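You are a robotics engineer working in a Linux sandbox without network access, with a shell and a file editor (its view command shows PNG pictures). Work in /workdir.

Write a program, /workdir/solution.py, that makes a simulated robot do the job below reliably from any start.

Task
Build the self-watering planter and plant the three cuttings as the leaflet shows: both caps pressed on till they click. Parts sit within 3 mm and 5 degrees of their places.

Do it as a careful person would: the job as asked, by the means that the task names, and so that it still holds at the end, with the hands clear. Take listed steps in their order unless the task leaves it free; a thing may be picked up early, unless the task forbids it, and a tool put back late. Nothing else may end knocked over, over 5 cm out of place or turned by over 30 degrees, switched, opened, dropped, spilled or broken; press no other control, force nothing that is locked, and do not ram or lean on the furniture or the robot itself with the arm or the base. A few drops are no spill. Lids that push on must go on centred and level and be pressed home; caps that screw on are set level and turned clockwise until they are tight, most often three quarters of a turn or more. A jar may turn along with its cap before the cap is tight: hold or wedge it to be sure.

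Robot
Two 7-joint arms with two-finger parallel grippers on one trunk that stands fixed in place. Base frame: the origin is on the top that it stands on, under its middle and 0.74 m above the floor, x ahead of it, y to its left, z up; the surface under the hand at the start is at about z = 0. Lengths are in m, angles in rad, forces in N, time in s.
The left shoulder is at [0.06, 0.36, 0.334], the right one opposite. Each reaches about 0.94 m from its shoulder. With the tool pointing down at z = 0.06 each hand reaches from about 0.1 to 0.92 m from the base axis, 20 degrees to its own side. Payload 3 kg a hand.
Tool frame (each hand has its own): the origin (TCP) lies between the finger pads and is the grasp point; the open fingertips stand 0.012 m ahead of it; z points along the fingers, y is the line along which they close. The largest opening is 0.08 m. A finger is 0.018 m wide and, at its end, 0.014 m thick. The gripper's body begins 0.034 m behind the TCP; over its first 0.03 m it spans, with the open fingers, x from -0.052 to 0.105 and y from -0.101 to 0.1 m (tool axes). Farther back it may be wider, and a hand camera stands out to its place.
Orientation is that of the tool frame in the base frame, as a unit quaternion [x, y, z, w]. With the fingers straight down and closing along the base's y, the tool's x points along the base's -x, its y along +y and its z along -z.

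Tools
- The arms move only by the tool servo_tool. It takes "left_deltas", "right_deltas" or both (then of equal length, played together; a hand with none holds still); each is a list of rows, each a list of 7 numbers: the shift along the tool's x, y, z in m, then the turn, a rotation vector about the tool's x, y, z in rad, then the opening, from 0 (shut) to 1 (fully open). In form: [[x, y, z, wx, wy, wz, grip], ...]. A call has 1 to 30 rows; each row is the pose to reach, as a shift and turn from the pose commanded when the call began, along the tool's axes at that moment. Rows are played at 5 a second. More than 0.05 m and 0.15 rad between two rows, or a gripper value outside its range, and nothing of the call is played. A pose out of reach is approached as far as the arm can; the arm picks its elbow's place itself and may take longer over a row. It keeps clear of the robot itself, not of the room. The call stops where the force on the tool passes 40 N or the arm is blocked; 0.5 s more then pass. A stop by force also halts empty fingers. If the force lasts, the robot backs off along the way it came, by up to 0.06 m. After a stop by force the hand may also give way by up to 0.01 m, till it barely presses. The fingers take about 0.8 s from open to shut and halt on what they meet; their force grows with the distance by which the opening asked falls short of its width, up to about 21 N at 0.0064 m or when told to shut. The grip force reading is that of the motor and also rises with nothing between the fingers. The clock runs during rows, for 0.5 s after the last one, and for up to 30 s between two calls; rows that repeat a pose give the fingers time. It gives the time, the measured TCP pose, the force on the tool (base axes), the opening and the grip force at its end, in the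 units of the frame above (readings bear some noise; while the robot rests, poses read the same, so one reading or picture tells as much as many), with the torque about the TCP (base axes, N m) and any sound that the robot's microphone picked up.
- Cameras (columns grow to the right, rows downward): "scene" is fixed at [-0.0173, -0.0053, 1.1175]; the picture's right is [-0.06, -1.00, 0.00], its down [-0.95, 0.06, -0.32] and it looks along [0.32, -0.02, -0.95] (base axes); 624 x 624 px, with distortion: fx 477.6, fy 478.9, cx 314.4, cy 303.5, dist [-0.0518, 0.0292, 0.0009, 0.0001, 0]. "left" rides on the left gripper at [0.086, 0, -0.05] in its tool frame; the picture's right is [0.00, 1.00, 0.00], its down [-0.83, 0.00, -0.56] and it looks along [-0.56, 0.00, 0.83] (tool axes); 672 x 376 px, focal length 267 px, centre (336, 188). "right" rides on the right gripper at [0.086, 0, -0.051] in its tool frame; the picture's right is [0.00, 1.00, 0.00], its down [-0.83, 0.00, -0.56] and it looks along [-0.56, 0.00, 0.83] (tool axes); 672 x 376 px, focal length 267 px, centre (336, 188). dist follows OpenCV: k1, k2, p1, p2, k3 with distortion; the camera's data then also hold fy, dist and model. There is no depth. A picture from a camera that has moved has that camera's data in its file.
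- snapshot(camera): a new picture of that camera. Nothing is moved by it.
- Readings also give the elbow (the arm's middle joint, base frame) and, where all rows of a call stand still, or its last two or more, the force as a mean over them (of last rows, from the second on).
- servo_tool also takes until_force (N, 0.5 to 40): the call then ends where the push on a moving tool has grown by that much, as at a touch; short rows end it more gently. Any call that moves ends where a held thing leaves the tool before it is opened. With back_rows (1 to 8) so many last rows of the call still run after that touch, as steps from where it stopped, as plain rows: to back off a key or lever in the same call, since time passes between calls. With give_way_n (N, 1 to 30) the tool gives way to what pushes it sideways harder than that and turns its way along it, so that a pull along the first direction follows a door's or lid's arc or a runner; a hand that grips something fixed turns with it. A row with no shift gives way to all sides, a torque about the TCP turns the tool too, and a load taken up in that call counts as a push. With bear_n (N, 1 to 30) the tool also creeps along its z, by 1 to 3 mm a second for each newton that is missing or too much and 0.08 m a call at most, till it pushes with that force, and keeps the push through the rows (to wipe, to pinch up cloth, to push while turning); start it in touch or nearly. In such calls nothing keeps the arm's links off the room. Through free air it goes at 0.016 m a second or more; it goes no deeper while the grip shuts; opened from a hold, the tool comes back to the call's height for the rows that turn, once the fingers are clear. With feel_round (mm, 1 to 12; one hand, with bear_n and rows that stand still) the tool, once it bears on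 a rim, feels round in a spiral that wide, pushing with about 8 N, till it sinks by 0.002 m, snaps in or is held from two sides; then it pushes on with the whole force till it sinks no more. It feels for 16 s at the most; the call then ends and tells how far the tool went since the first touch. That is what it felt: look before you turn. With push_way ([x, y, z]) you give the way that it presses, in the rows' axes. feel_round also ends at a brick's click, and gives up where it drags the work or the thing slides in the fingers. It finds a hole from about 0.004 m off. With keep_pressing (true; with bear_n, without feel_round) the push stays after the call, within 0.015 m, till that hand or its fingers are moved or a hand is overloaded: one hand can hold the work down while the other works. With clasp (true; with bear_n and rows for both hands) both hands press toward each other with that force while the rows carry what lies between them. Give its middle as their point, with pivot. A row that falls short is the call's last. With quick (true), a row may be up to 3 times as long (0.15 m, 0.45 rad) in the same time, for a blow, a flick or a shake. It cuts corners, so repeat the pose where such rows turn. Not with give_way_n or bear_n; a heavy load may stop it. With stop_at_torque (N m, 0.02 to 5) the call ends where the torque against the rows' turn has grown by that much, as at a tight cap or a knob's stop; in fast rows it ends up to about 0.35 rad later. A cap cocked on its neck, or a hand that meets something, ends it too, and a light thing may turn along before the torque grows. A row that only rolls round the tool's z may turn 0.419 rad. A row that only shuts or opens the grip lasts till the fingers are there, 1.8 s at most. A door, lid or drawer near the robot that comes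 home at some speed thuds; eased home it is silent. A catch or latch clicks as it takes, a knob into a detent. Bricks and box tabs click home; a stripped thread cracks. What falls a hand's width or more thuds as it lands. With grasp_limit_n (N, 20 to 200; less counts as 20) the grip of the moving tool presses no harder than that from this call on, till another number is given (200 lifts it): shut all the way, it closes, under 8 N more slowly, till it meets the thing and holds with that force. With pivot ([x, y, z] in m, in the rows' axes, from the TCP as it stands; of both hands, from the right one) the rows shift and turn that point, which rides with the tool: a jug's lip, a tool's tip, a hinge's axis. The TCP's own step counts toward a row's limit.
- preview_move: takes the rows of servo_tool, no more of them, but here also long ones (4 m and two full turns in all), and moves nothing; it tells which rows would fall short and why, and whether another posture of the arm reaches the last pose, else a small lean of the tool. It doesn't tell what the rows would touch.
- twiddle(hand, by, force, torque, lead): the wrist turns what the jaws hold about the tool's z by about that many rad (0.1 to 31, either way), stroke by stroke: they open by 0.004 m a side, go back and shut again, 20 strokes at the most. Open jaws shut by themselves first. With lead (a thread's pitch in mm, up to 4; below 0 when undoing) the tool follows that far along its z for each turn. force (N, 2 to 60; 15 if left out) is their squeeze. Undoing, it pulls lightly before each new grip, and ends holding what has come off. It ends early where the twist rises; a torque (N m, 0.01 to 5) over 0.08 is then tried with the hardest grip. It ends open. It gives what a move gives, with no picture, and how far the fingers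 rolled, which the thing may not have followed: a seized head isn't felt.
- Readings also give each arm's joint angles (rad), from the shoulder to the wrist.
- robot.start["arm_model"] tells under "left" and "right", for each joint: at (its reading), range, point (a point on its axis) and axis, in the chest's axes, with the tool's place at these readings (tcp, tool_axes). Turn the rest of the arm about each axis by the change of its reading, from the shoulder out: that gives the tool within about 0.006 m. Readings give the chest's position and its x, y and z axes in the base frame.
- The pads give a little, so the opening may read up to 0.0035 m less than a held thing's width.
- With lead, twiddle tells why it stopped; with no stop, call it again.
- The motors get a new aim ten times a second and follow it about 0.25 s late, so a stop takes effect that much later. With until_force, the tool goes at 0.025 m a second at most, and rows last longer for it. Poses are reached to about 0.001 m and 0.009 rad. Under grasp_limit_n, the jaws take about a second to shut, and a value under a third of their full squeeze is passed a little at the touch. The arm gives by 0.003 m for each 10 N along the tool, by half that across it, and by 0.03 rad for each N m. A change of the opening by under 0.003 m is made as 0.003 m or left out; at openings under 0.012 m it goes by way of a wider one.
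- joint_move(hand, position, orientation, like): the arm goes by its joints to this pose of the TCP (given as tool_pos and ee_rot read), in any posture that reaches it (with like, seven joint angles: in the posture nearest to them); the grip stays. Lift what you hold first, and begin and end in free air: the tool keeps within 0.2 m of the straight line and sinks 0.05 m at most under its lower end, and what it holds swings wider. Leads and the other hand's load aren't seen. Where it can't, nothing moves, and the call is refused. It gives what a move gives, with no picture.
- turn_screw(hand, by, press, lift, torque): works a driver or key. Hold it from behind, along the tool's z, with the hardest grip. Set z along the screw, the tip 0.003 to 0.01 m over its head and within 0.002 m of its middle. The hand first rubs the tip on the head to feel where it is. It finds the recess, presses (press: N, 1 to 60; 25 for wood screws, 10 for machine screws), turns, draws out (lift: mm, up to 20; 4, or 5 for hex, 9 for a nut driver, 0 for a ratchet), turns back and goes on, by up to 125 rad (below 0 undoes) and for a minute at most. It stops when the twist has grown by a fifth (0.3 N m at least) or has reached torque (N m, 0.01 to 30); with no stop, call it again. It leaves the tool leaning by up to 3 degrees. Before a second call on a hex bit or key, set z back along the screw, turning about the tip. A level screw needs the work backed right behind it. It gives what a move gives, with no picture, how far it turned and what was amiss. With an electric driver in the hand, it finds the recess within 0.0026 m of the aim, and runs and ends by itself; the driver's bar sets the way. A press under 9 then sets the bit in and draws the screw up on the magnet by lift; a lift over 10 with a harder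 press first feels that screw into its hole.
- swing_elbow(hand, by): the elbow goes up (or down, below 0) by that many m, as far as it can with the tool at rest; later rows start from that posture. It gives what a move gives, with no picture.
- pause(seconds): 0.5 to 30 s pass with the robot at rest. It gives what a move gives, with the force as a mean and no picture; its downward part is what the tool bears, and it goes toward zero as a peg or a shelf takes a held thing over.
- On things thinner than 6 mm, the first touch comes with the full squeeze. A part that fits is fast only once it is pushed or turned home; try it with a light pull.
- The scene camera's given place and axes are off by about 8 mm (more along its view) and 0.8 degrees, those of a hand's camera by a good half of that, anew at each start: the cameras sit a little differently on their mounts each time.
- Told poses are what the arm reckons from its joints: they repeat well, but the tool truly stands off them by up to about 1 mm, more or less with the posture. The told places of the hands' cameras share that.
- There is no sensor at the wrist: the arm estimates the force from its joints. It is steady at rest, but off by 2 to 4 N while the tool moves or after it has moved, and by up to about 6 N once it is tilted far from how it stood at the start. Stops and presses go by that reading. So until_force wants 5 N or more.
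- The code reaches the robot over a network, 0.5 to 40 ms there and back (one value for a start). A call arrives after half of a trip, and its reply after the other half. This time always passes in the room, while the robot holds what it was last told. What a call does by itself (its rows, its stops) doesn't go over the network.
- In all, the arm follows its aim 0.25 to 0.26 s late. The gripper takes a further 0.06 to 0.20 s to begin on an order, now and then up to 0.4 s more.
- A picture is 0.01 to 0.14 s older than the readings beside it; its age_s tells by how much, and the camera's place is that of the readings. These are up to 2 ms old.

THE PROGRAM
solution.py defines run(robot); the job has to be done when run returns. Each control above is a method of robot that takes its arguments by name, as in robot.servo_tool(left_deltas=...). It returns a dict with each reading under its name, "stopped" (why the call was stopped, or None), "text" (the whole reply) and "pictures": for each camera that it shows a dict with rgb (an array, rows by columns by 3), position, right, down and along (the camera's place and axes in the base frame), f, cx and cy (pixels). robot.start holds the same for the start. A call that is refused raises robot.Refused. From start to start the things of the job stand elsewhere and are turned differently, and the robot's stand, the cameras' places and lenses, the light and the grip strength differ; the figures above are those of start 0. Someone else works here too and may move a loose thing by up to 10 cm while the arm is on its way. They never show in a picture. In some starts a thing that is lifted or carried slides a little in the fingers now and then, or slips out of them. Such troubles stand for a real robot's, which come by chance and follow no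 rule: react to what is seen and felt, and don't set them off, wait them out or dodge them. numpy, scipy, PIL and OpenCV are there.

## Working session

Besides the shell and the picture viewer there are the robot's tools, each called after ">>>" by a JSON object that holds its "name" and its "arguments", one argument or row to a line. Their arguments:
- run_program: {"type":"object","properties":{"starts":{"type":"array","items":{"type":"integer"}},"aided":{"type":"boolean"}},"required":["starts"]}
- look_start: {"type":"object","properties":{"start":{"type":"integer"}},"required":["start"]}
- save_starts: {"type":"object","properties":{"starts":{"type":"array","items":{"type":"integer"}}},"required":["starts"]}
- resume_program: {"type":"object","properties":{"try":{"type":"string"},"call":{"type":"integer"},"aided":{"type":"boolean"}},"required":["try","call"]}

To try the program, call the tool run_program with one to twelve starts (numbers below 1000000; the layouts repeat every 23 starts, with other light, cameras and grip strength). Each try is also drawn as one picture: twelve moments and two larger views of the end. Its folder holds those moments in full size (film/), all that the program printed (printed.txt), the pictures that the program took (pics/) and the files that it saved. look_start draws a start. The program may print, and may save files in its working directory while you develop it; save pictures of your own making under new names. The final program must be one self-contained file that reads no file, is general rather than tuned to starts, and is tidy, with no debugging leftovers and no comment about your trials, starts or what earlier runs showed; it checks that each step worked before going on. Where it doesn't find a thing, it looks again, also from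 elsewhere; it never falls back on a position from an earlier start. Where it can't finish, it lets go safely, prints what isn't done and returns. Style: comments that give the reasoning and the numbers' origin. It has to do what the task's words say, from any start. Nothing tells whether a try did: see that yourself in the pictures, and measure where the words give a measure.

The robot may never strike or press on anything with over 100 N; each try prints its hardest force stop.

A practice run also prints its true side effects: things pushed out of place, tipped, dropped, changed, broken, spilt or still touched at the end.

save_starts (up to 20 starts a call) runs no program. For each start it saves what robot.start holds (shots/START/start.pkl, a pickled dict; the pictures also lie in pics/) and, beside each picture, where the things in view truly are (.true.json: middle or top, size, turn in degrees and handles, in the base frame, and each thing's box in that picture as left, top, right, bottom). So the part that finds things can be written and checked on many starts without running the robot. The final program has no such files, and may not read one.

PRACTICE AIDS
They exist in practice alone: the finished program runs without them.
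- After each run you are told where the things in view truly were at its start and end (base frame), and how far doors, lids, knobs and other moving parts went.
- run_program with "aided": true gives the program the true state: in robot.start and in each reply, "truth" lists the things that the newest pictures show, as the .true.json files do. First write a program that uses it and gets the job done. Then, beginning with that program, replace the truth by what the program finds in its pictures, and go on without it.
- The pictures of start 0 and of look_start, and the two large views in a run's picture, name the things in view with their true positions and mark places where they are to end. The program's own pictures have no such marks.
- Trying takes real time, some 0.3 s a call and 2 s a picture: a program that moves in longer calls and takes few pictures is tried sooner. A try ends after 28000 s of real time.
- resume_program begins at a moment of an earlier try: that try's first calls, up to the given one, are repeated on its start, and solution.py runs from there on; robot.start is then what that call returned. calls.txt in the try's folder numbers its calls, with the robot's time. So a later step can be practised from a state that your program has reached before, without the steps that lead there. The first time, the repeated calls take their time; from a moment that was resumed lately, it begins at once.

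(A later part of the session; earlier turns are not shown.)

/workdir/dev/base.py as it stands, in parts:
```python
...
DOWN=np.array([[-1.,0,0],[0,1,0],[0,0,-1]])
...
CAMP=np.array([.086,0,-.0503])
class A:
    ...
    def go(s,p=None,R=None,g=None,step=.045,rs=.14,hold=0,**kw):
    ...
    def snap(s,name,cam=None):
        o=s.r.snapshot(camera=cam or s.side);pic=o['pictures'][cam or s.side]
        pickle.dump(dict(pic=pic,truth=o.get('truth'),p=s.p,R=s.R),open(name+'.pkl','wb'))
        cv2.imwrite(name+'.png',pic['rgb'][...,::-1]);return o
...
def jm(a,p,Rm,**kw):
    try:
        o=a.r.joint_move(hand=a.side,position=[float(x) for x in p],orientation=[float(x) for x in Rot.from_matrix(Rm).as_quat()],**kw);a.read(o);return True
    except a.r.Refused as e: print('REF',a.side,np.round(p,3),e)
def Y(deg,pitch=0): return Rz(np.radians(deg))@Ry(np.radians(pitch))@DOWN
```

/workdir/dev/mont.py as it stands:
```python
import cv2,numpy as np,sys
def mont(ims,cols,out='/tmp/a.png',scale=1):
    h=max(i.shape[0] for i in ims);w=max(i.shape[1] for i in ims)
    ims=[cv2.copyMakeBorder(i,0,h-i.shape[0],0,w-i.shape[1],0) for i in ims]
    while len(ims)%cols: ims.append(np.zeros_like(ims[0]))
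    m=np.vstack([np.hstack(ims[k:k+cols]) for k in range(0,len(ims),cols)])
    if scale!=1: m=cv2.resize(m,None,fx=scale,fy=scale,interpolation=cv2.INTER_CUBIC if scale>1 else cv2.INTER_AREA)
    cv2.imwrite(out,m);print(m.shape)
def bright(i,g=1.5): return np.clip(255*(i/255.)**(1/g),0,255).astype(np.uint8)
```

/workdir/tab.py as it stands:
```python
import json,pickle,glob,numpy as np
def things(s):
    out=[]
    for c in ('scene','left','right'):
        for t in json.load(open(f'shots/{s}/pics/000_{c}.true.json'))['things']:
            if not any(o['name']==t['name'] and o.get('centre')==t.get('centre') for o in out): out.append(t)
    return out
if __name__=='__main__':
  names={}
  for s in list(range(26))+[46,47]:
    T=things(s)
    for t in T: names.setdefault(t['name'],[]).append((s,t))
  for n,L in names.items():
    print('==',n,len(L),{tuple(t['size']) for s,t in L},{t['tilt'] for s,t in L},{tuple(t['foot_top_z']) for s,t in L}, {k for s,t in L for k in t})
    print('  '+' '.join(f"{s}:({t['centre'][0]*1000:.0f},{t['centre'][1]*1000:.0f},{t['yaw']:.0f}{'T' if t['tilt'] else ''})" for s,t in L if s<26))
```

View /tmp/a.png

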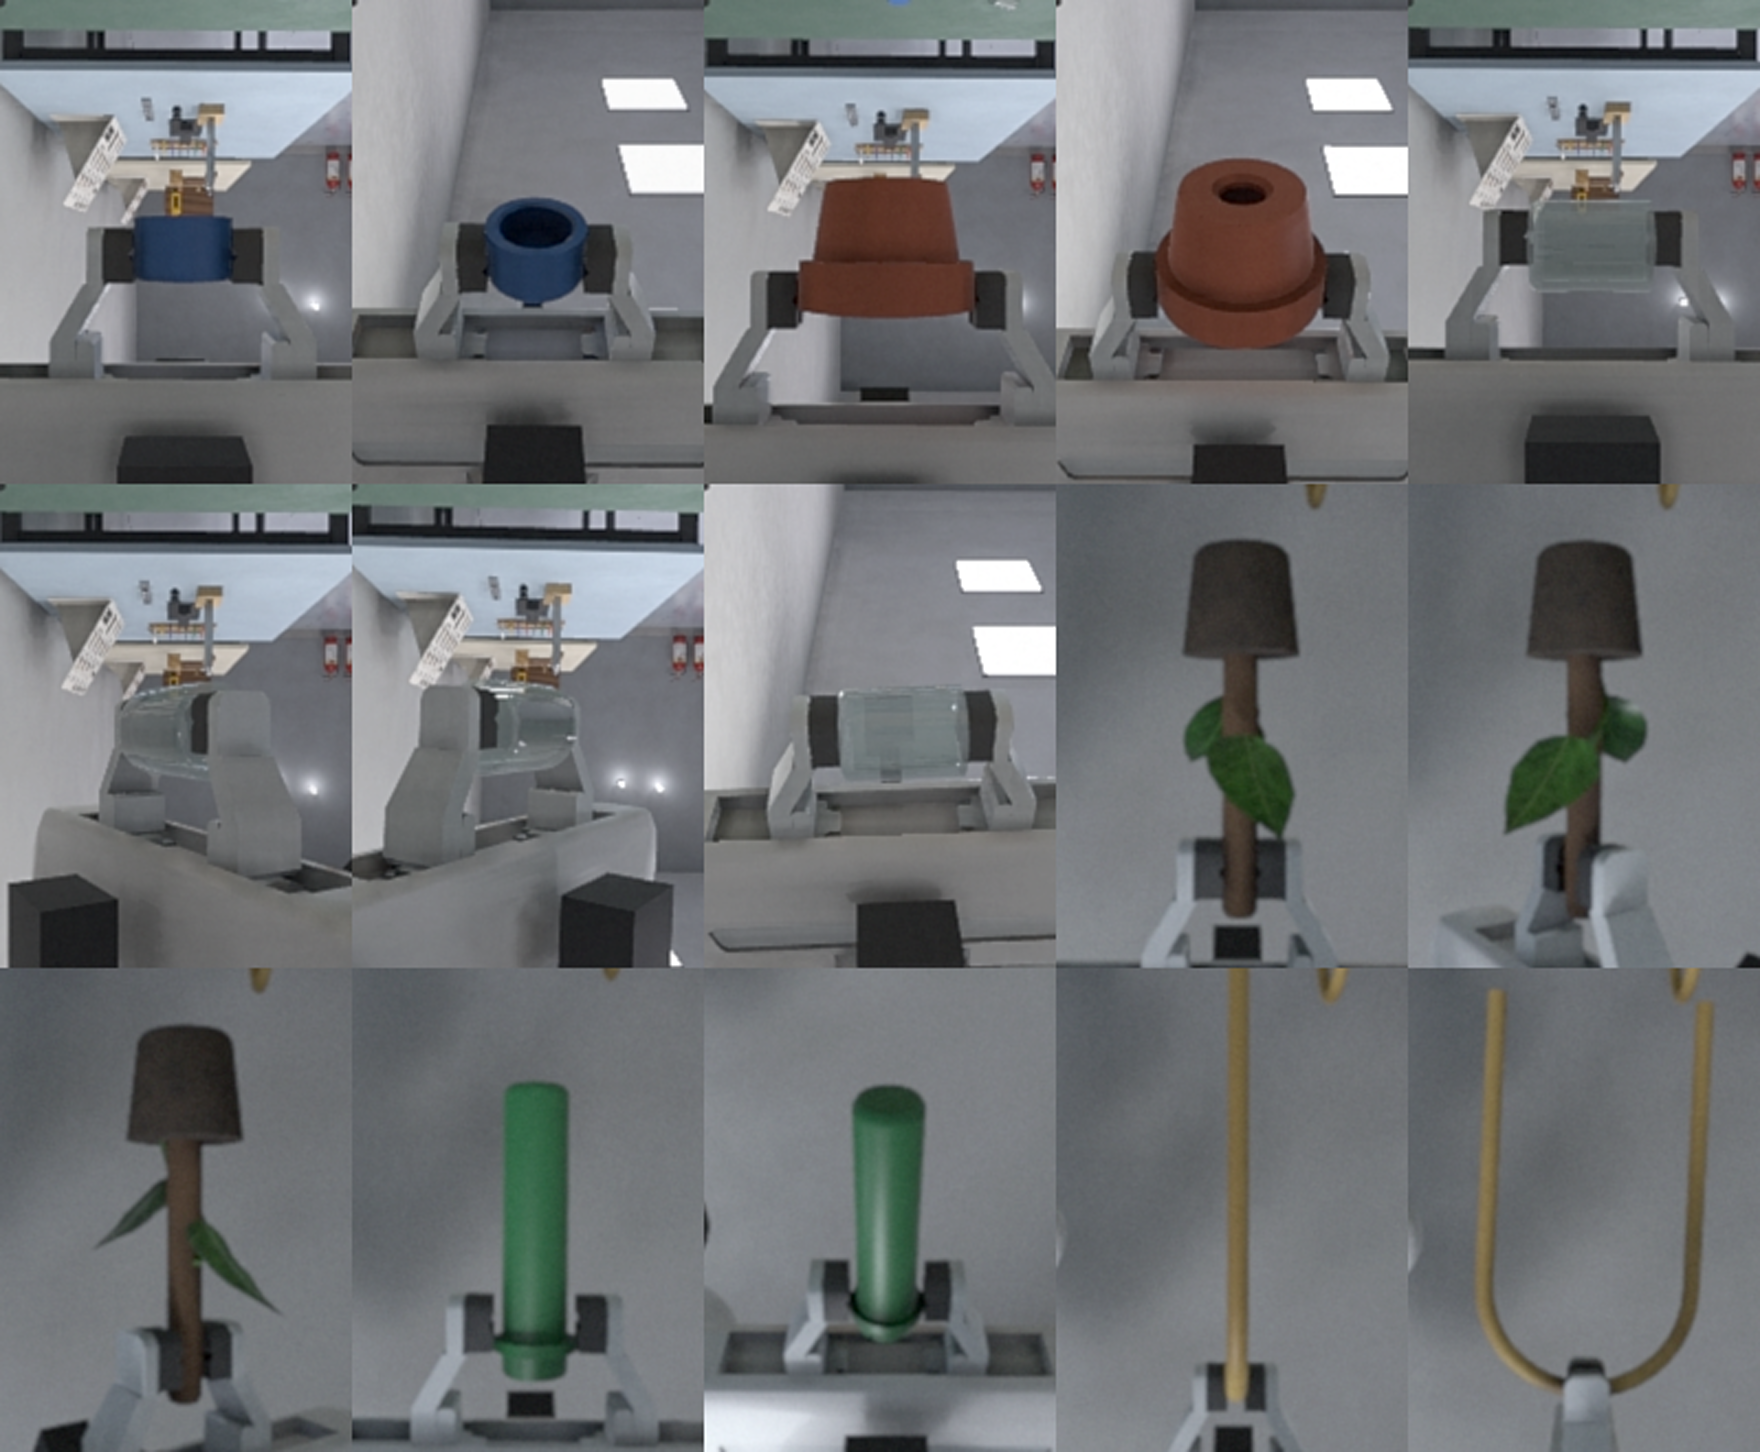

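```bash
cd /workdir
cat > dev/kin.py <<'E'
import numpy as np
from scipy.spatial.transform import Rotation as Rot
class Chain:
    def __init__(s,start,side):
        m=start['arm_model'][side]
        C=np.array(start['chest axes']).T;c=np.array(start['chest position'])
        s.at=np.array(m['at']);s.lim=np.array(m['range'])
        s.pt=np.array(m['point'])@C.T+c
        s.ax=np.array(m['axis'])@C.T;s.ax/=np.linalg.norm(s.ax,axis=1)[:,None]
        s.tcp=C@m['tcp']+c;s.R0=Rot.from_matrix(C@np.array(m['tool_axes']).T).as_matrix()
        s.K=np.cross(np.eye(3)[None],s.ax[:,None,:])
    def fk(s,q):
        q=np.atleast_2d(q);n=len(q)
        R=np.tile(np.eye(3),(n,1,1));t=np.zeros((n,3));P=[];A=[]
        for j in range(7):
            P.append(R@s.pt[j]+t);A.append(R@s.ax[j])
            a=(q[:,j]-s.at[j])[:,None,None]
            R=R@(np.eye(3)+np.sin(a)*s.K[j]+(1-np.cos(a))*(s.K[j]@s.K[j]))
            t=P[-1]-R@s.pt[j]
        return R@s.tcp+t,R@s.R0,np.stack(P,1),np.stack(A,1)
    def ik(s,p,R,q,iters=40,w3=0.05):
        q=np.array(np.atleast_2d(q),float);p=np.atleast_2d(p);R=R.reshape(-1,3,3)
        for k in range(iters):
            tp,tR,P,A=s.fk(q)
            e=np.hstack([p-tp,.3*Rot.from_matrix(R@tR.transpose(0,2,1)).as_rotvec()])
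            J=np.concatenate([np.cross(A,tp[:,None]-P),.3*A],2).transpose(0,2,1)
            J[:,:,2]*=w3
            dq=(J.transpose(0,2,1)@np.linalg.solve(J@J.transpose(0,2,1)+1e-4*np.eye(6),e[...,None]))[...,0]
            dq[:,2]*=w3
            dq*=np.minimum(1,.4/np.abs(dq).max(1,keepdims=True).clip(1e-9))
            q=np.clip(q+dq,s.lim[:,0],s.lim[:,1])
        return q,np.linalg.norm(e,axis=1)
E
cat > dev/e4.py <<'E'
def run(robot):
    import time
    L=A(robot,'left');R=A(robot,'right')
    for a in (L,R): a.ch=Chain(robot.start,a.side)
    def plan(a,p,Rm):
        sg=1 if a.side=='right' else -1
        b=a.ch.pt[0];az=np.arctan2(p[1]-b[1],p[0]-b[0])
        seeds=np.array([[sg*az,-.2,0,2.3,0,1.1,q7] for q7 in (-2.8,-1.5,0,1.3)])
        q,e=a.ch.ik(np.tile(p,(4,1)),np.tile(Rm,(4,1,1)),seeds)
        k=np.argmin(e*100+abs(q[:,6]+.785)*.01);return q[k],e[k]
    def J(a,p,Rm):
        q,e=plan(a,np.array(p),Rm);t=time.time();t0=a.last['time_s']
        if e>1e-3: print('noik',a.side,p);return
        ok=jm(a,p,Rm,like=[float(x) for x in q])
        print(a.side,np.round(p,2),'like',q.round(2),'got-like',(a.last[a.side+'_joint angles']-q).round(2),'err',((a.p-p)*1000).round(1),round(a.last['time_s']-t0,1),round(time.time()-t,1));return ok
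    def V(a,n,tg,d,Rm):
        al=Rm@np.array([-.5635,0,.8261]);p=np.array(tg)-al*d-Rm@CAMP
        if J(a,p,Rm): a.go(p,Rm,hold=1);a.snap(n)
    J(R,[.4,-.45,.42],DOWN)
    T=[.295,0,.03];k=0
    for yaw,pit,d in ((0,30,.3),(-90,30,.36),(90,20,.36),(180,20,.3),(0,0,.3),(-40,45,.25),(-100,0,.3),(0,34,.2)):
        V(L,f'L_tr{k}',T,d,Y(yaw,pit));k+=1
    T=[.471,.332,.01];k=0
    for yaw,pit,d in ((90,34,.33),(-90,20,.3),(0,34,.36),(180,10,.33),(90,0,.3),(-90,-10,.3),(0,34,.22),(90,34,.2)):
        V(L,f'L_dk{k}',T,d,Y(yaw,pit));k+=1
    J(L,[.4,.45,.42],DOWN)
    T=[.295,0,.03];k=0
    for yaw,pit,d in ((0,30,.3),(90,30,.36),(-90,20,.36),(180,20,.3),(0,0,.3),(40,45,.25),(100,0,.3),(0,34,.2)):
        V(R,f'R_tr{k}',T,d,Y(yaw,pit));k+=1
    T=[.33,-.345,.03];k=0
    for yaw,pit,d in ((0,34,.42),(90,20,.42),(0,45,.3)):
        V(R,f'R_bd{k}',T,d,Y(yaw,pit));k+=1
    J(R,[.4,-.3,.45],Y(-45,-10));R.snap('R_wall0');J(R,[.4,-.1,.45],Y(-70,-10));R.snap('R_wall1')
    p0=R.p.copy()
    for d in ([.0003,0,0],[.0006,0,0],[0,0,0],[0,.0005,0],[0,0,0],[0,0,.0005],[0,0,0],[0,0,0]):
        o=R.go(p0+d);print(d,((R.p-p0)*1000).round(2),round(o['time_s'],1))
E
cat dev/base.py dev/kin.py dev/e4.py > solution.py
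```

```text
(no output)
```

>>> {"name": "run_program", "arguments": {
  "starts": [8],
  "aided": true
}}

```text
start 8: the program ran to its end; ended at 114 s after 89 calls; force stops 0; side effects: none; picture: runs/007_start8/film.png
truly, at the start (base frame, m): planter deck middle [0.471, 0.332, 0.018], turned 177.0 degrees; inner pot middle [0.416, 0.12, 0.02], turned -2.0 degrees; pothos cutting middle [0.504, -0.385, 0.06], turned -121.0 degrees; wick middle [0.178, -0.315, 0.018], turned 18.0 degrees; inner pot middle [0.178, -0.053, 0.02], turned -179.0 degrees; pothos cutting middle [0.321, -0.346, 0.065], turned -5.0 degrees; wick middle [0.472, -0.217, 0.018], turned 141.0 degrees; inner pot middle [0.428, -0.155, 0.02], turned -87.0 degrees; pothos cutting middle [0.276, -0.528, 0.06], turned -169.0 degrees; gauge tube middle [0.086, -0.183, 0.048], turned -6.0 degrees; gauge float middle [0.235, -0.39, 0.058], turned -90.0 degrees; cane arch middle [0.415, -0.282, 0.092], turned -90.0 degrees; cane arch middle [0.415, -0.407, 0.092], turned -90.0 degrees; filler cap middle [0.187, 0.187, 0.01], turned -135.0 degrees; leaflet middle [0.665, -0.03, 0.133], turned -91.0 degrees; parts board middle [0.33, -0.345, 0.015], turned -90.0 degrees
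truly, at the end (base frame, m): planter deck middle [0.471, 0.332, 0.018], turned 177.0 degrees; wick middle [0.147, -0.511, 0.018], turned 115.0 degrees; inner pot middle [0.416, 0.12, 0.02], turned -2.0 degrees; pothos cutting middle [0.504, -0.385, 0.06], turned -121.0 degrees; wick middle [0.178, -0.315, 0.018], turned 18.0 degrees; inner pot middle [0.178, -0.053, 0.02], turned -179.0 degrees; pothos cutting middle [0.321, -0.346, 0.065], turned -5.0 degrees; wick middle [0.472, -0.217, 0.018], turned 141.0 degrees; inner pot middle [0.428, -0.155, 0.02], turned -87.0 degrees; pothos cutting middle [0.276, -0.528, 0.06], turned -169.0 degrees; gauge tube middle [0.086, -0.183, 0.048], turned -6.0 degrees; gauge float middle [0.235, -0.39, 0.058], turned -90.0 degrees; cane arch middle [0.415, -0.282, 0.092], turned -90.0 degrees; cane arch middle [0.415, -0.407, 0.092], turned -90.0 degrees; filler cap middle [0.187, 0.187, 0.01], turned -135.0 degrees; gauge cap middle [0.365, 0.449, 0.015], turned -69.0 degrees
.  0.  0. -0. -0.  0.  0.] err [ 0.3 -0.2 -0.2] 3.5 1.8
left [0.47 0.37 0.12] like [-0.2   0.12 -0.    2.56  0.86  0.81  0.65] got-like [ 0.1   0.   -0.1  -0.    0.01  0.01 -0.  ] err [ 0.5  0.1 -0.2] 1.8 0.9
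left [0.4  0.45 0.42] like [-0.26 -0.66  0.    2.46  0.    1.34 -0.26] got-like [ 0.01  0.   -0.01 -0.   -0.01  0.    0.  ] err [ 0.2  0.5 -0.2] 2.1 1.1
right [0.32 0.   0.24] like [ 0.8   0.02 -0.    2.26  0.39  1.26  0.6 ] got-like [-0.09  0.    0.09 -0.   -0.    0.    0.  ] err [-0.3  0.3 -0.2] 69.4 1.3
right [0.3  0.02 0.3 ] like [ 1.12  0.02 -0.    2.09 -0.22  1.51 -0.39] got-like [-0.28 -0.    0.28  0.   -0.01 -0.    0.01] err [-0.2  0.4 -0.1] 2.0 1.1
noik right [0.295      0.02530067 0.30216276]
right [ 0.31 -0.    0.24] like [ 1.03 -0.26 -0.    2.66 -0.52  0.63 -1.7 ] got-like [-0.01  0.    0.01 -0.    0.01  0.   -0.  ] err [-0.1  0.3  0.3] 2.5 1.3
right [0.21 0.   0.23] like [ 1.17 -0.31  0.    2.71  0.    0.75  1.17] got-like [-0.08 -0.    0.08 -0.    0.03 -0.   -0.02] err [ 0.3 -0.1 -0.3] 4.6 2.3
right [0.35 0.05 0.18] like [ 0.89  0.52 -0.    1.73  0.14  1.66  0.15] got-like [-0.03  0.    0.04  0.   -0.01 -0.    0.01] err [0.4 0.1 0.2] 2.3 1.2
right [ 0.31 -0.08  0.23] like [ 0.84 -0.37 -0.    2.76 -0.    0.75 -0.9 ] got-like [-0.  0.  0.  0.  0. -0. -0.] err [-0.  -0.   0.1] 2.4 1.3
right [0.34 0.   0.14] like [ 0.77  0.27 -0.    2.24  0.45  1.13  0.48] got-like [-0.03  0.    0.03  0.   -0.01 -0.    0.01] err [-0.3  0.2 -0.3] 2.7 1.3
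right [ 0.37 -0.34  0.36] like [ 0.03 -0.35  0.    2.33  0.02  1.75  0.03] got-like [-0. -0.  0.  0.  0. -0. -0.] err [-0.1 -0.2  0. ] 1.9 1.0
right [ 0.33 -0.39  0.36] like [ 0.15 -0.94 -0.    2.78 -0.35  1.36 -1.34] got-like [ 0.01  0.   -0.01 -0.   -0.01  0.    0.01] err [-0.2  0.  -0.2] 2.6 1.2
right [ 0.41 -0.34  0.23] like [ 0.03  0.06 -0.    2.28  0.02  1.59  0.02] got-like [ 0.  0. -0.  0.  0. -0.  0.] err [ 0.1  0.3 -0.5] 2.6 1.3
right [ 0.4  -0.3   0.45] like [ 0.25 -0.74  0.    2.47 -0.15  1.33  1.07] got-like [-0.  0.  0. -0. -0.  0.  0.] err [-0.1  0.2  0.1] 2.2 1.1
right [ 0.4  -0.1   0.45] like [ 0.72 -0.38  0.    2.16 -0.16  1.43  1.98] got-like [-0.03  0.    0.03  0.    0.01 -0.   -0.01] err [-0.4  0.6 -0.7] 2.0 1.0
[0.0003, 0, 0] [ 0.3 -0.4  0.2] 108.8
[0.0006, 0, 0] [ 1.  -0.1  0.4] 109.5
[0, 0, 0] [-0.1  0.5  0.2] 110.2
[0, 0.0005, 0] [-0.1  0.5  0.2] 111.0
[0, 0, 0] [ 0.1 -0.7  0. ] 111.7
[0, 0, 0.0005] [ 0.1 -0.5 -0.2] 112.4
[0, 0, 0] [0.7 0.6 0.6] 113.1
[0, 0, 0] [-0.9 -0.1 -0.6] 113.8
```

```bash
cd /workdir/runs/007_start8; head -16 printed.txt | cut -c1-150; /workdir/py -c "
from mont import *
import glob
n='L_dk0 L_dk1 L_dk4 L_dk7 R_tr0 R_tr7 R_bd0 R_wall0 R_wall1'.split()
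mont([bright(cv2.imread(k+'.png'),1.2) for k in n if glob.glob(k+'.png')],3,scale=.95)
"
```

```text
right [ 0.4  -0.45  0.42] like [-0.26 -0.66  0.    2.46  0.    1.34 -0.26] got-like [ 0.01 -0.   -0.01  0.   -0.01 -0.    0.01] err [-0.3  0.3 -0.2] 1
left [0.32 0.   0.24] like [ 0.8   0.02 -0.    2.26  0.39  1.26  0.6 ] got-like [-0.23  0.    0.23 -0.   -0.01 -0.    0.  ] err [ 0.1 -0.4 -0.4] 3.7 1
left [ 0.3  -0.02  0.3 ] like [ 1.12  0.02 -0.    2.09 -0.22  1.51 -0.39] got-like [-0.4   0.    0.4   0.   -0.01 -0.    0.01] err [ 0.1 -0.4 -0.2] 2.
noik left [ 0.295      -0.02530067  0.30216276]
left [ 0.31 -0.    0.24] like [ 1.03 -0.26 -0.    2.66 -0.52  0.63 -1.7 ] got-like [-0.02 -0.    0.02  0.    0.01 -0.   -0.01] err [-0.5  0.3  0.1] 2.
left [0.21 0.   0.23] like [ 1.17 -0.31  0.    2.71  0.    0.75  1.17] got-like [-0.07  0.    0.08 -0.    0.04  0.   -0.03] err [ 0.3  0.4 -0. ] 4.6 2
left [ 0.35 -0.05  0.18] like [ 0.89  0.52 -0.    1.73  0.14  1.66  0.15] got-like [-0.03  0.    0.04 -0.   -0.01  0.    0.01] err [ 0.3 -0.2  0. ] 2.
left [0.31 0.08 0.23] like [ 0.84 -0.37 -0.    2.76 -0.    0.75 -0.9 ] got-like [ 0.   -0.   -0.01  0.   -0.   -0.01 -0.  ] err [-0.   0.1 -0. ] 2.5 1
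left [0.34 0.   0.14] like [ 0.77  0.27 -0.    2.24  0.45  1.12  0.48] got-like [-0.02 -0.    0.02  0.   -0.01 -0.    0.  ] err [0.3 0.1 0.1] 2.6 1.4
left [0.47 0.37 0.25] like [-0.24 -0.2  -0.    2.54  0.67  1.07  0.92] got-like [ 0.01  0.   -0.01 -0.   -0.    0.    0.01] err [-0.1  0.5  0.3] 2.5 1
left [0.47 0.34 0.22] like [ 0.15 -0.2  -0.    2.61 -0.47  0.85 -1.09] got-like [-0.06 -0.    0.06  0.    0.02 -0.01 -0.01] err [ 0.4 -0.1 -0. ] 3.5 1
left [0.51 0.33 0.28] like [ 0.05  0.14 -0.    1.99  0.03  1.6   0.04] got-like [-0.03 -0.01  0.03  0.   -0.   -0.    0.01] err [0.4 0.1 0.7] 2.3 1.1
left [0.53 0.33 0.25] like [ 0.06 -0.17 -0.    2.56 -0.02  0.58 -3.06] got-like [ 0.01 -0.   -0.    0.   -0.01 -0.    0.01] err [ 0.2 -0.2  0.2] 4.9 2
left [0.47 0.25 0.21] like [ 0.26 -0.16  0.    2.62  0.    0.69  1.83] got-like [-0.03 -0.    0.03  0.    0.01 -0.   -0.  ] err [ 0.  -0.5  0.2] 7.3 3
left [0.47 0.45 0.19] like [-0.25 -0.11 -0.    2.61  0.26  0.71 -2.03] got-like [ 0.05 -0.   -0.05 -0.   -0.    0.   -0.  ] err [ 0.  -0.3  0.2] 5.9 2
left [0.51 0.33 0.14] like [ 0.05  0.35 -0.    2.09  0.03  1.29  0.03] got-like [ 0.  0.  0. -0. -0.  0.  0.] err [ 0.3 -0.2 -0.2] 3.5 1.8
(1072, 1915, 3)
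```

View /tmp/a.png

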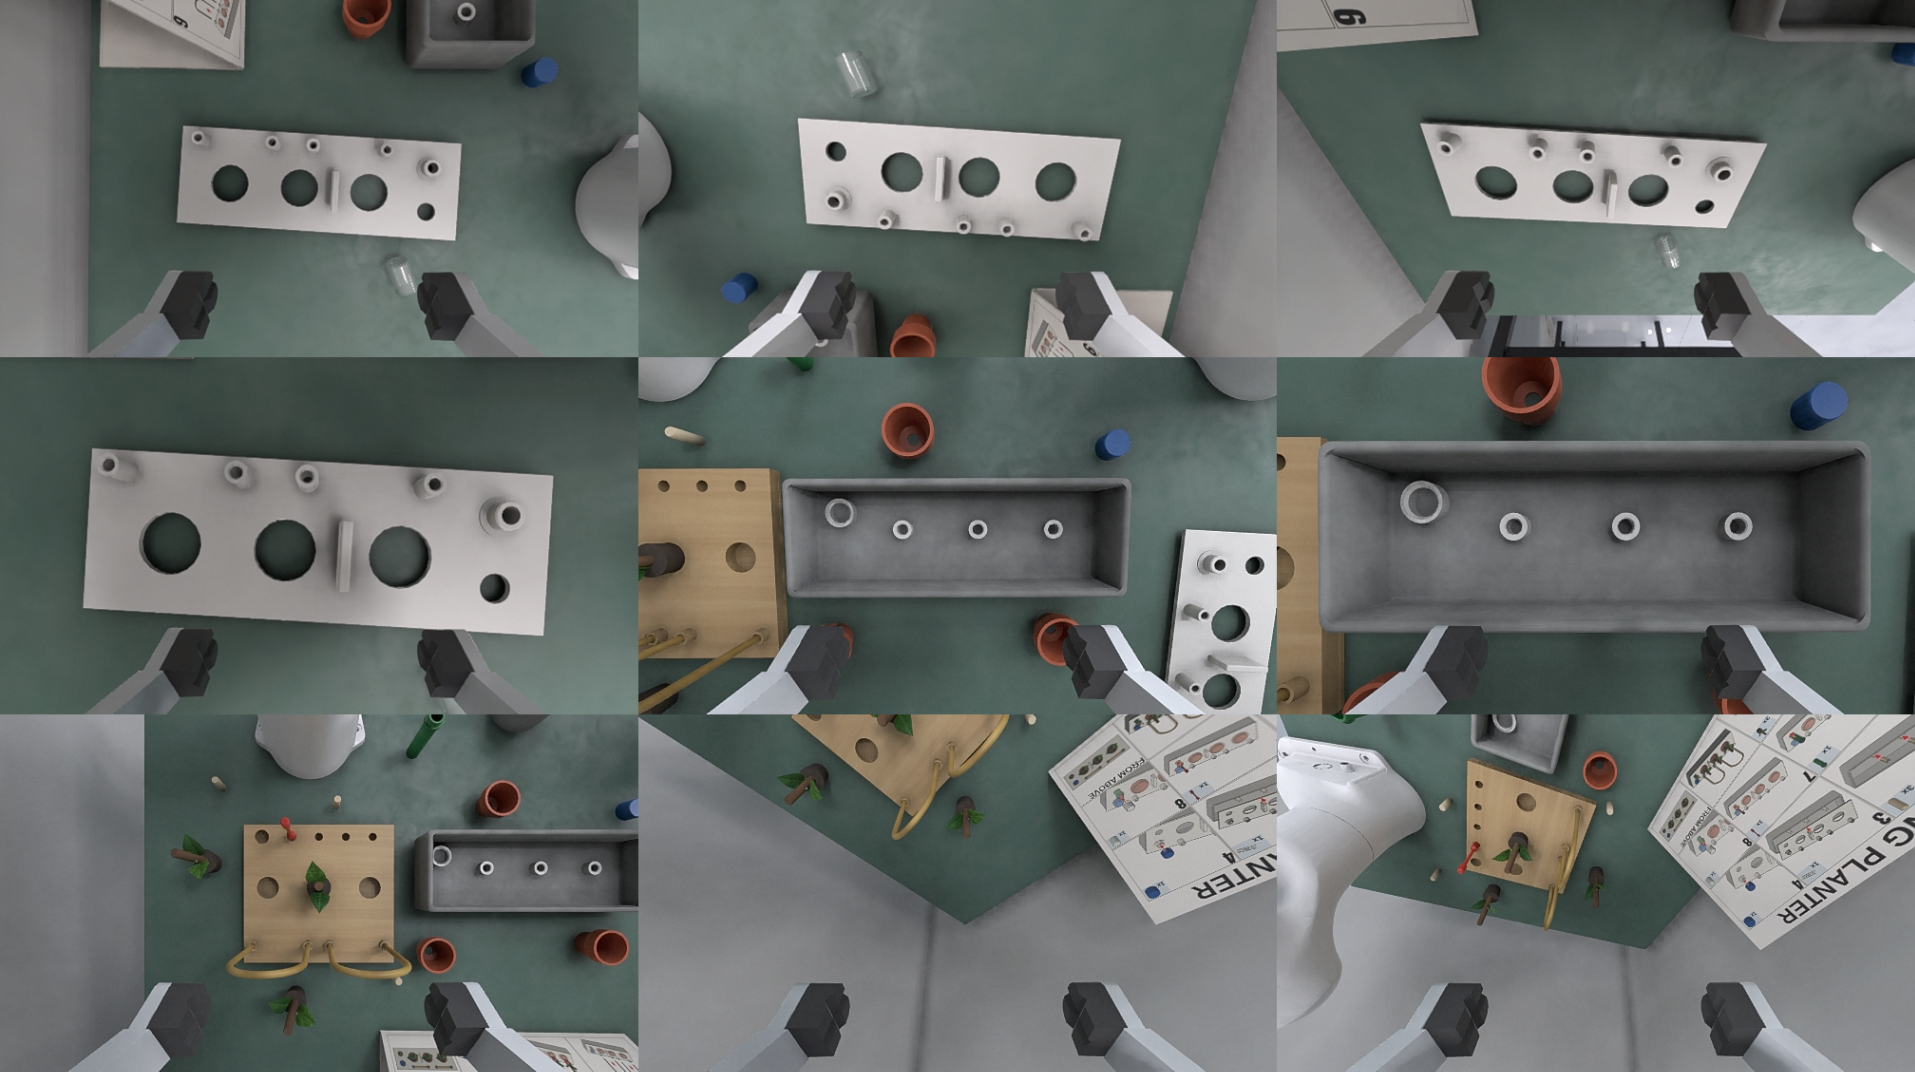

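```bash
cd /workdir; cat > dev/vis0.py <<'E'
import numpy as np, cv2, pickle
from scipy.spatial.transform import Rotation as Rot
from scipy.ndimage import gaussian_filter1d
from scipy.optimize import least_squares
class View:
    def __init__(s,fn):
        d=pickle.load(open(fn,'rb'));p=d['pic'];s.d=d;s.rgb=p['rgb'];s.img=s.rgb.astype(np.float32)
        s.R0=Rot.from_matrix(np.array([p['right'],p['down'],p['along']]).T).as_matrix();s.t0=np.array(p['position']);s.f=p['f'];s.c=np.array([p['cx'],p['cy']])-.5
        s.set(np.zeros(6))
    def set(s,c): s.R=s.R0@Rot.from_rotvec(c[3:6]).as_matrix();s.t=s.t0+s.R0@c[:3]
    def proj(s,X):
        Y=(X-s.t)@s.R;return s.f*Y[...,:2]/Y[...,2:]+s.c
    def back(s,u,z):
        d=s.R@np.r_[(np.array(u)-s.c)/s.f,1];return s.t+d*(z-s.t[2])/d[2]
def find(v,u,n,L,pol):
    ss=np.arange(-L-2,L+2.01,.5);t=n[:,::-1]*[1,-1]
    pr=0
    for k in (-.7,0,.7):
        P=(u[:,None]+ss[None,:,None]*n[:,None]+k*t[:,None]).astype(np.float32)
        pr=pr+cv2.remap(v.img,P[...,0],P[...,1],cv2.INTER_LINEAR,borderMode=cv2.BORDER_REPLICATE)/3
    g=gaussian_filter1d(pr,1.4,axis=1,order=1)*2
    m=np.where(pol[:,None]==0,np.linalg.norm(g,axis=2),np.maximum(0,-pol[:,None]*g.sum(2)/1.73))
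    pk=(m>=np.roll(m,1,1))&(m>=np.roll(m,-1,1))&(abs(ss)<=L)
    k=np.argmax(m*pk*np.exp(-.5*(ss/L)**2),1).clip(1,len(ss)-2);i=np.arange(len(u))
    a,b,c=m[i,k-1],m[i,k],m[i,k+1]
    off=ss[k]+.25*(a-c)/np.minimum(a-2*b+c,-1e-6)
    ok=pk[i,k]&(b>3)&(u[:,0]>3)&(u[:,0]<668)&(u[:,1]>3)&(u[:,1]<265)
    return off,ok
def circ(c,r,n=32):
    a=np.arange(n)*2*np.pi/n;d=np.c_[np.cos(a),np.sin(a),0*a];return np.array(c)+r*d,d
def seg(a,b,nrm,n=20):
    return np.linspace(a,b,n),np.tile(nrm,(n,1))
def fit(views,model,x0,setcam,Ls=(6,4,3,2,2),prior=None):
    """model(x)-> pts, outward in-plane normals, polarity, group id"""
    x=np.array(x0,float)
    for L in Ls:
        setcam(x);X,N,pol,gid=model(x);obs=[]
        for v in views:
            u=v.proj(X);T=np.cross([0,0,1],N);t=v.proj(X+1e-4*T)-u;n=t[:,::-1]*[1,-1];n/=np.linalg.norm(n,axis=1)[:,None]
            n*=np.sign(((v.proj(X+1e-4*N)-u)*n).sum(1))[:,None]
            off,ok=find(v,u,n,L,pol);obs.append((ok,n[ok],(u+off[:,None]*n)[ok]))
        def res(x):
            setcam(x);X=model(x)[0]
            r=np.concatenate([((v.proj(X[ok])-w)*n).sum(1) for v,(ok,n,w) in zip(views,obs)])
            return r if prior is None else np.r_[r,prior(x)]
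        o=least_squares(res,x,loss='cauchy',f_scale=L/8,x_scale=.001,max_nfev=25);x=o.x
    r=res(x);print('n',len(r),'median',np.median(abs(r)).round(3))
    return x
def draw(v,X,sc=3,box=None):
    im=cv2.resize(np.clip(255*(v.rgb[...,::-1]/255.)**.8,0,255).astype(np.uint8),None,fx=sc,fy=sc,interpolation=cv2.INTER_CUBIC)
    for u in (v.proj(X)+.5)*sc-.5: cv2.circle(im,tuple(int(round(a)) for a in u),1,(0,0,255),-1)
    return im if box is None else im[box[1]*sc:box[3]*sc,box[0]*sc:box[2]*sc]
def place(X,N,pose):
    R=Rot.from_rotvec([0,0,pose[2]]).as_matrix();return X@R.T+[pose[0],pose[1],0],N@R.T
E
cat > dev/m1.py <<'E'
from vis0 import *
from mont import *
import glob
np.set_printoptions(suppress=True,precision=2,linewidth=160)
D='runs/007_start8/'
def tm(x):
    g=x[9:];P=[];
    for k in range(3):
        P+=[(*circ([g[k],g[3],g[4]],g[5]),1),(*circ([g[k],g[3],g[4]],g[6]),-1)]
    P+=[(*circ(g[7:10],g[10]),1),(*circ(g[7:10],g[11]),-1)]
    X,N=place(np.vstack([p[0] for p in P]),np.vstack([p[1] for p in P]),x[6:9])
    return X,N,np.concatenate([[p[2]]*len(p[0]) for p in P]),None
g0=[-.117,-.024,.068,-.008,.02,.011,.0065,.147,-.029,.012,.018,.0125]
cal={}
for side in 'LR':
    V=[View(f) for f in sorted(glob.glob(D+side+'_tr*.pkl'))]
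    def sc(x):
        for v in V:v.set(x[:6])
    x0=np.r_[np.zeros(6),.295,0,-np.pi/2,g0]
    # start with the sizes tied, then free them
    x=fit(V,tm,x0,sc,Ls=(10,8,6,4),prior=lambda x:np.r_[(x[6:9]-x0[6:9])*1e4,(x[[14,15,19,20]]-x0[[14,15,19,20]])*1e5])
    x=fit(V,tm,x,sc,Ls=(3,2,2,2),prior=lambda x:(x[6:9]-x0[6:9])*1e5)
    print(side,x[:6]*1000,x[9:]*1000);cal[side]=x[:6]
    sc(x);mont([draw(v,tm(x)[0],3,(130,110,530,240)) for v in V[-3:]],1,f'/tmp/{side}.png')
pickle.dump(cal,open('dev/cal8.pkl','wb'))
E
./py dev/m1.py
```

```text
n 1641 median 0.162
n 1632 median 0.147
L [ 0.96 -3.24  0.28  3.69  0.06 -5.03] [-115.57  -25.33   64.86   -8.18   19.91   11.27    6.34  140.15  -28.3    17.53   17.34   11.66]
(1170, 1200, 3)
n 1702 median 0.173
n 1685 median 0.144
R [ 1.25  0.19  8.39  2.78 -1.22  2.23] [-114.73  -24.94   64.88   -8.17   19.94   11.15    6.4   139.87  -28.21   17.9    17.15   11.6 ]
(1170, 1200, 3)
```

View /tmp/R.png

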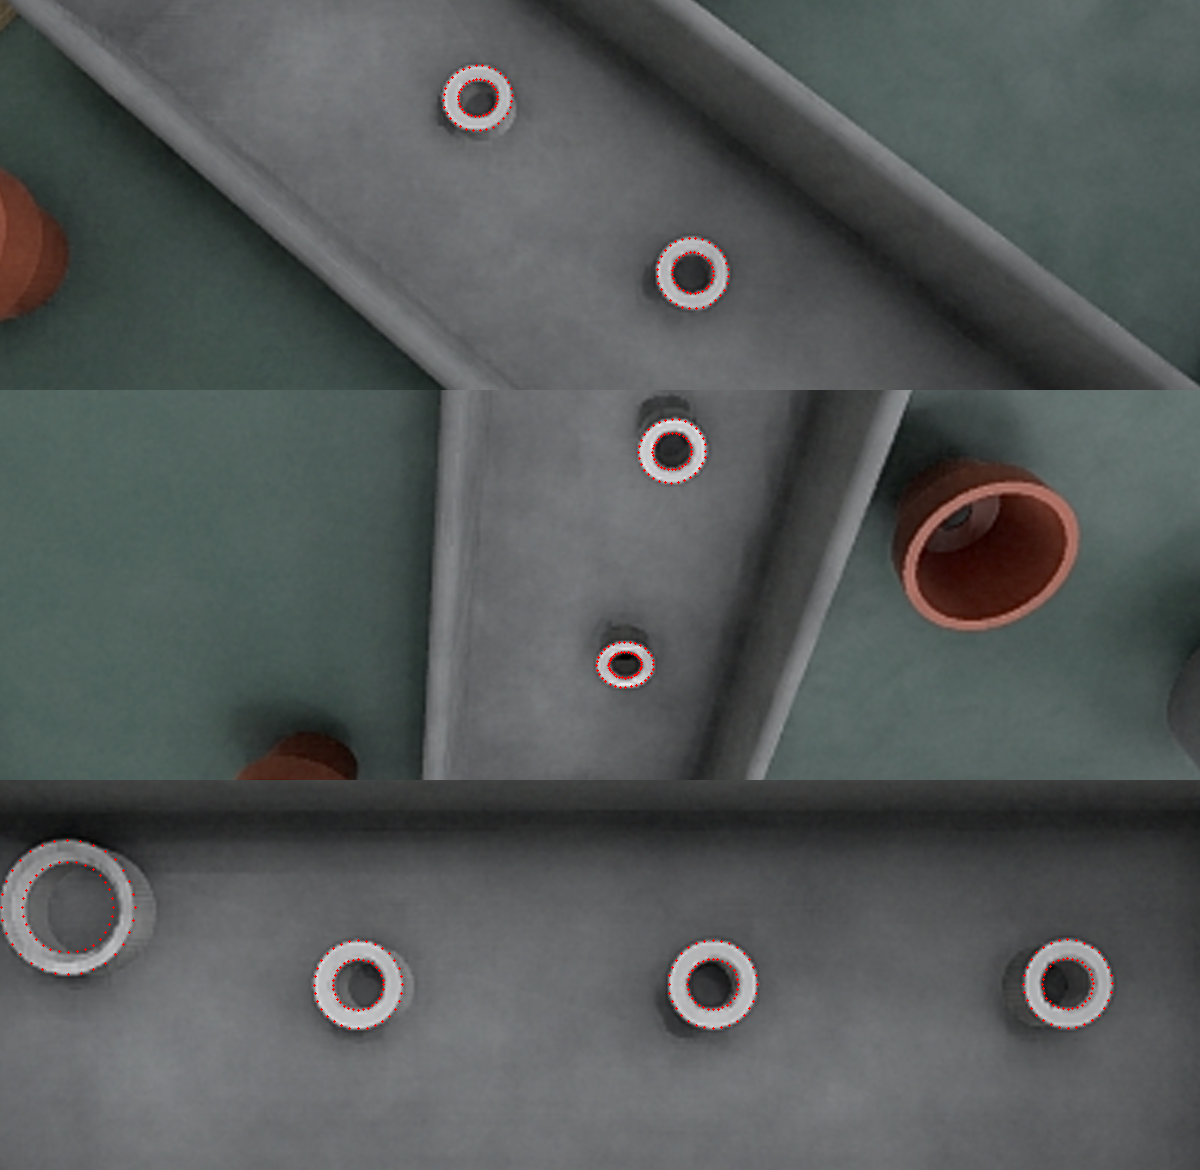

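```bash
cd /workdir; cat > dev/m2.py <<'E'
from vis0 import *
from mont import *
import glob
np.set_printoptions(suppress=True,precision=2,linewidth=160)
D='runs/007_start8/'
cal=pickle.load(open('dev/cal8.pkl','rb'))
V=[View(f) for f in sorted(glob.glob(D+'L_dk*.pkl'))]
for v in V:v.set(cal['L'])
pose=[.471,.332,np.radians(177)]
R=Rot.from_rotvec([0,0,pose[2]]).as_matrix()
v=V[7]
for n,u,z in (('s1',(108,465),.026),('s2',(236,471),.026),('s3',(307,476),.026),('s4',(434,483),.026),('neck',(510,514),.024),('fin',(344,522),.036),('fin2',(344,590),.036)):
    print(n,(v.back([u[0]/.95,(u[1]-357)/.95],z)-[.471,.332,0])@R*1000)
names='zt hx hy p1 p2 p3 py pr gx gy gr s1 s2 s3 s4 sy sz so si nx ny nz no ni fx fy ft fl fz'.split()
def dm(x):
    g=dict(zip(names,x[3:]));P=[];z=g['zt'];a,b=g['hx'],g['hy']
    P+=[(*seg([-a,s*b,z],[a,s*b,z],[0,s,0],40),1) for s in (1,-1)]+[(*seg([s*a,-b,z],[s*a,b,z],[s,0,0]),1) for s in (1,-1)]
    P+=[(*circ([g[k],g['py'],z],g['pr']),-1) for k in ('p1','p2','p3')]+[(*circ([g['gx'],g['gy'],z],g['gr']),-1)]
    for k in ('s1','s2','s3','s4'): P+=[(*circ([g[k],g['sy'],g['sz']],g['so'],16),0),(*circ([g[k],g['sy'],g['sz']],g['si'],16),-1)]
    P+=[(*circ([g['nx'],g['ny'],g['nz']],g['no']),0),(*circ([g['nx'],g['ny'],g['nz']],g['ni']),-1)]
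    P+=[(*seg([g['fx']+s*g['ft'],g['fy']-g['fl'],g['fz']],[g['fx']+s*g['ft'],g['fy']+g['fl'],g['fz']],[s,0,0]),0) for s in (1,-1)]
    P+=[(*seg([g['fx']-g['ft'],g['fy']+s*g['fl'],g['fz']],[g['fx']+g['ft'],g['fy']+s*g['fl'],g['fz']],[0,s,0],6),0) for s in (1,-1)]
    X,N=place(np.vstack([p[0] for p in P]),np.vstack([p[1] for p in P]),x[:3])
    return X,N,np.concatenate([[p[2]]*len(p[0]) for p in P]),None
g0=np.array([6,180,62.5,-115,-25,65,-8,23,140,-28,12,-150,-58,-8,84,48,26,8,4.5,140,28,24,10,6,20,-8,4,24,36])/1000
x0=np.r_[pose,g0]
x=fit(V,dm,x0,lambda x:0,Ls=(5,4,3,2,2,2),prior=lambda x:(x-x0)*100)
print(x[:3]*[1000,1000,57.3],{k:round(float(a)*1000,1) for k,a in zip(names,x[3:])})
mont([draw(V[k],dm(x)[0],3,b) for k,b in ((7,(200,100,600,290)),(4,(150,110,550,250)),(5,(130,110,530,270)))],1)
E
./py dev/m2.py
```

```text
s1 [-155.19   47.33   26.  ]
s2 [-61.57  47.93  26.  ]
s3 [-9.72 47.04 26.  ]
s4 [82.68 46.88 26.  ]
neck [140.4  27.6  24. ]
fin [18.04 14.55 36.  ]
fin2 [ 20.59 -32.23  36.  ]
n 3499 median 0.167
[471.1  332.47 176.68] {'zt': 12.5, 'hx': 180.3, 'hy': 62.7, 'p1': -115.1, 'p2': -24.9, 'p3': 65.0, 'py': -8.1, 'pr': 24.0, 'gx': 140.2, 'gy': -28.0, 'gr': 11.5, 's1': -150.1, 's2': -59.9, 's3': -9.9, 's4': 80.2, 'sy': 46.0, 'sz': 32.0, 'so': 4.2, 'si': 4.2, 'nx': 140.1, 'ny': 28.1, 'nz': 24.9, 'no': 6.5, 'ni': 6.5, 'fx': 20.4, 'fy': -8.4, 'ft': 3.4, 'fl': 24.2, 'fz': 35.9}
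(1710, 1200, 3)
```

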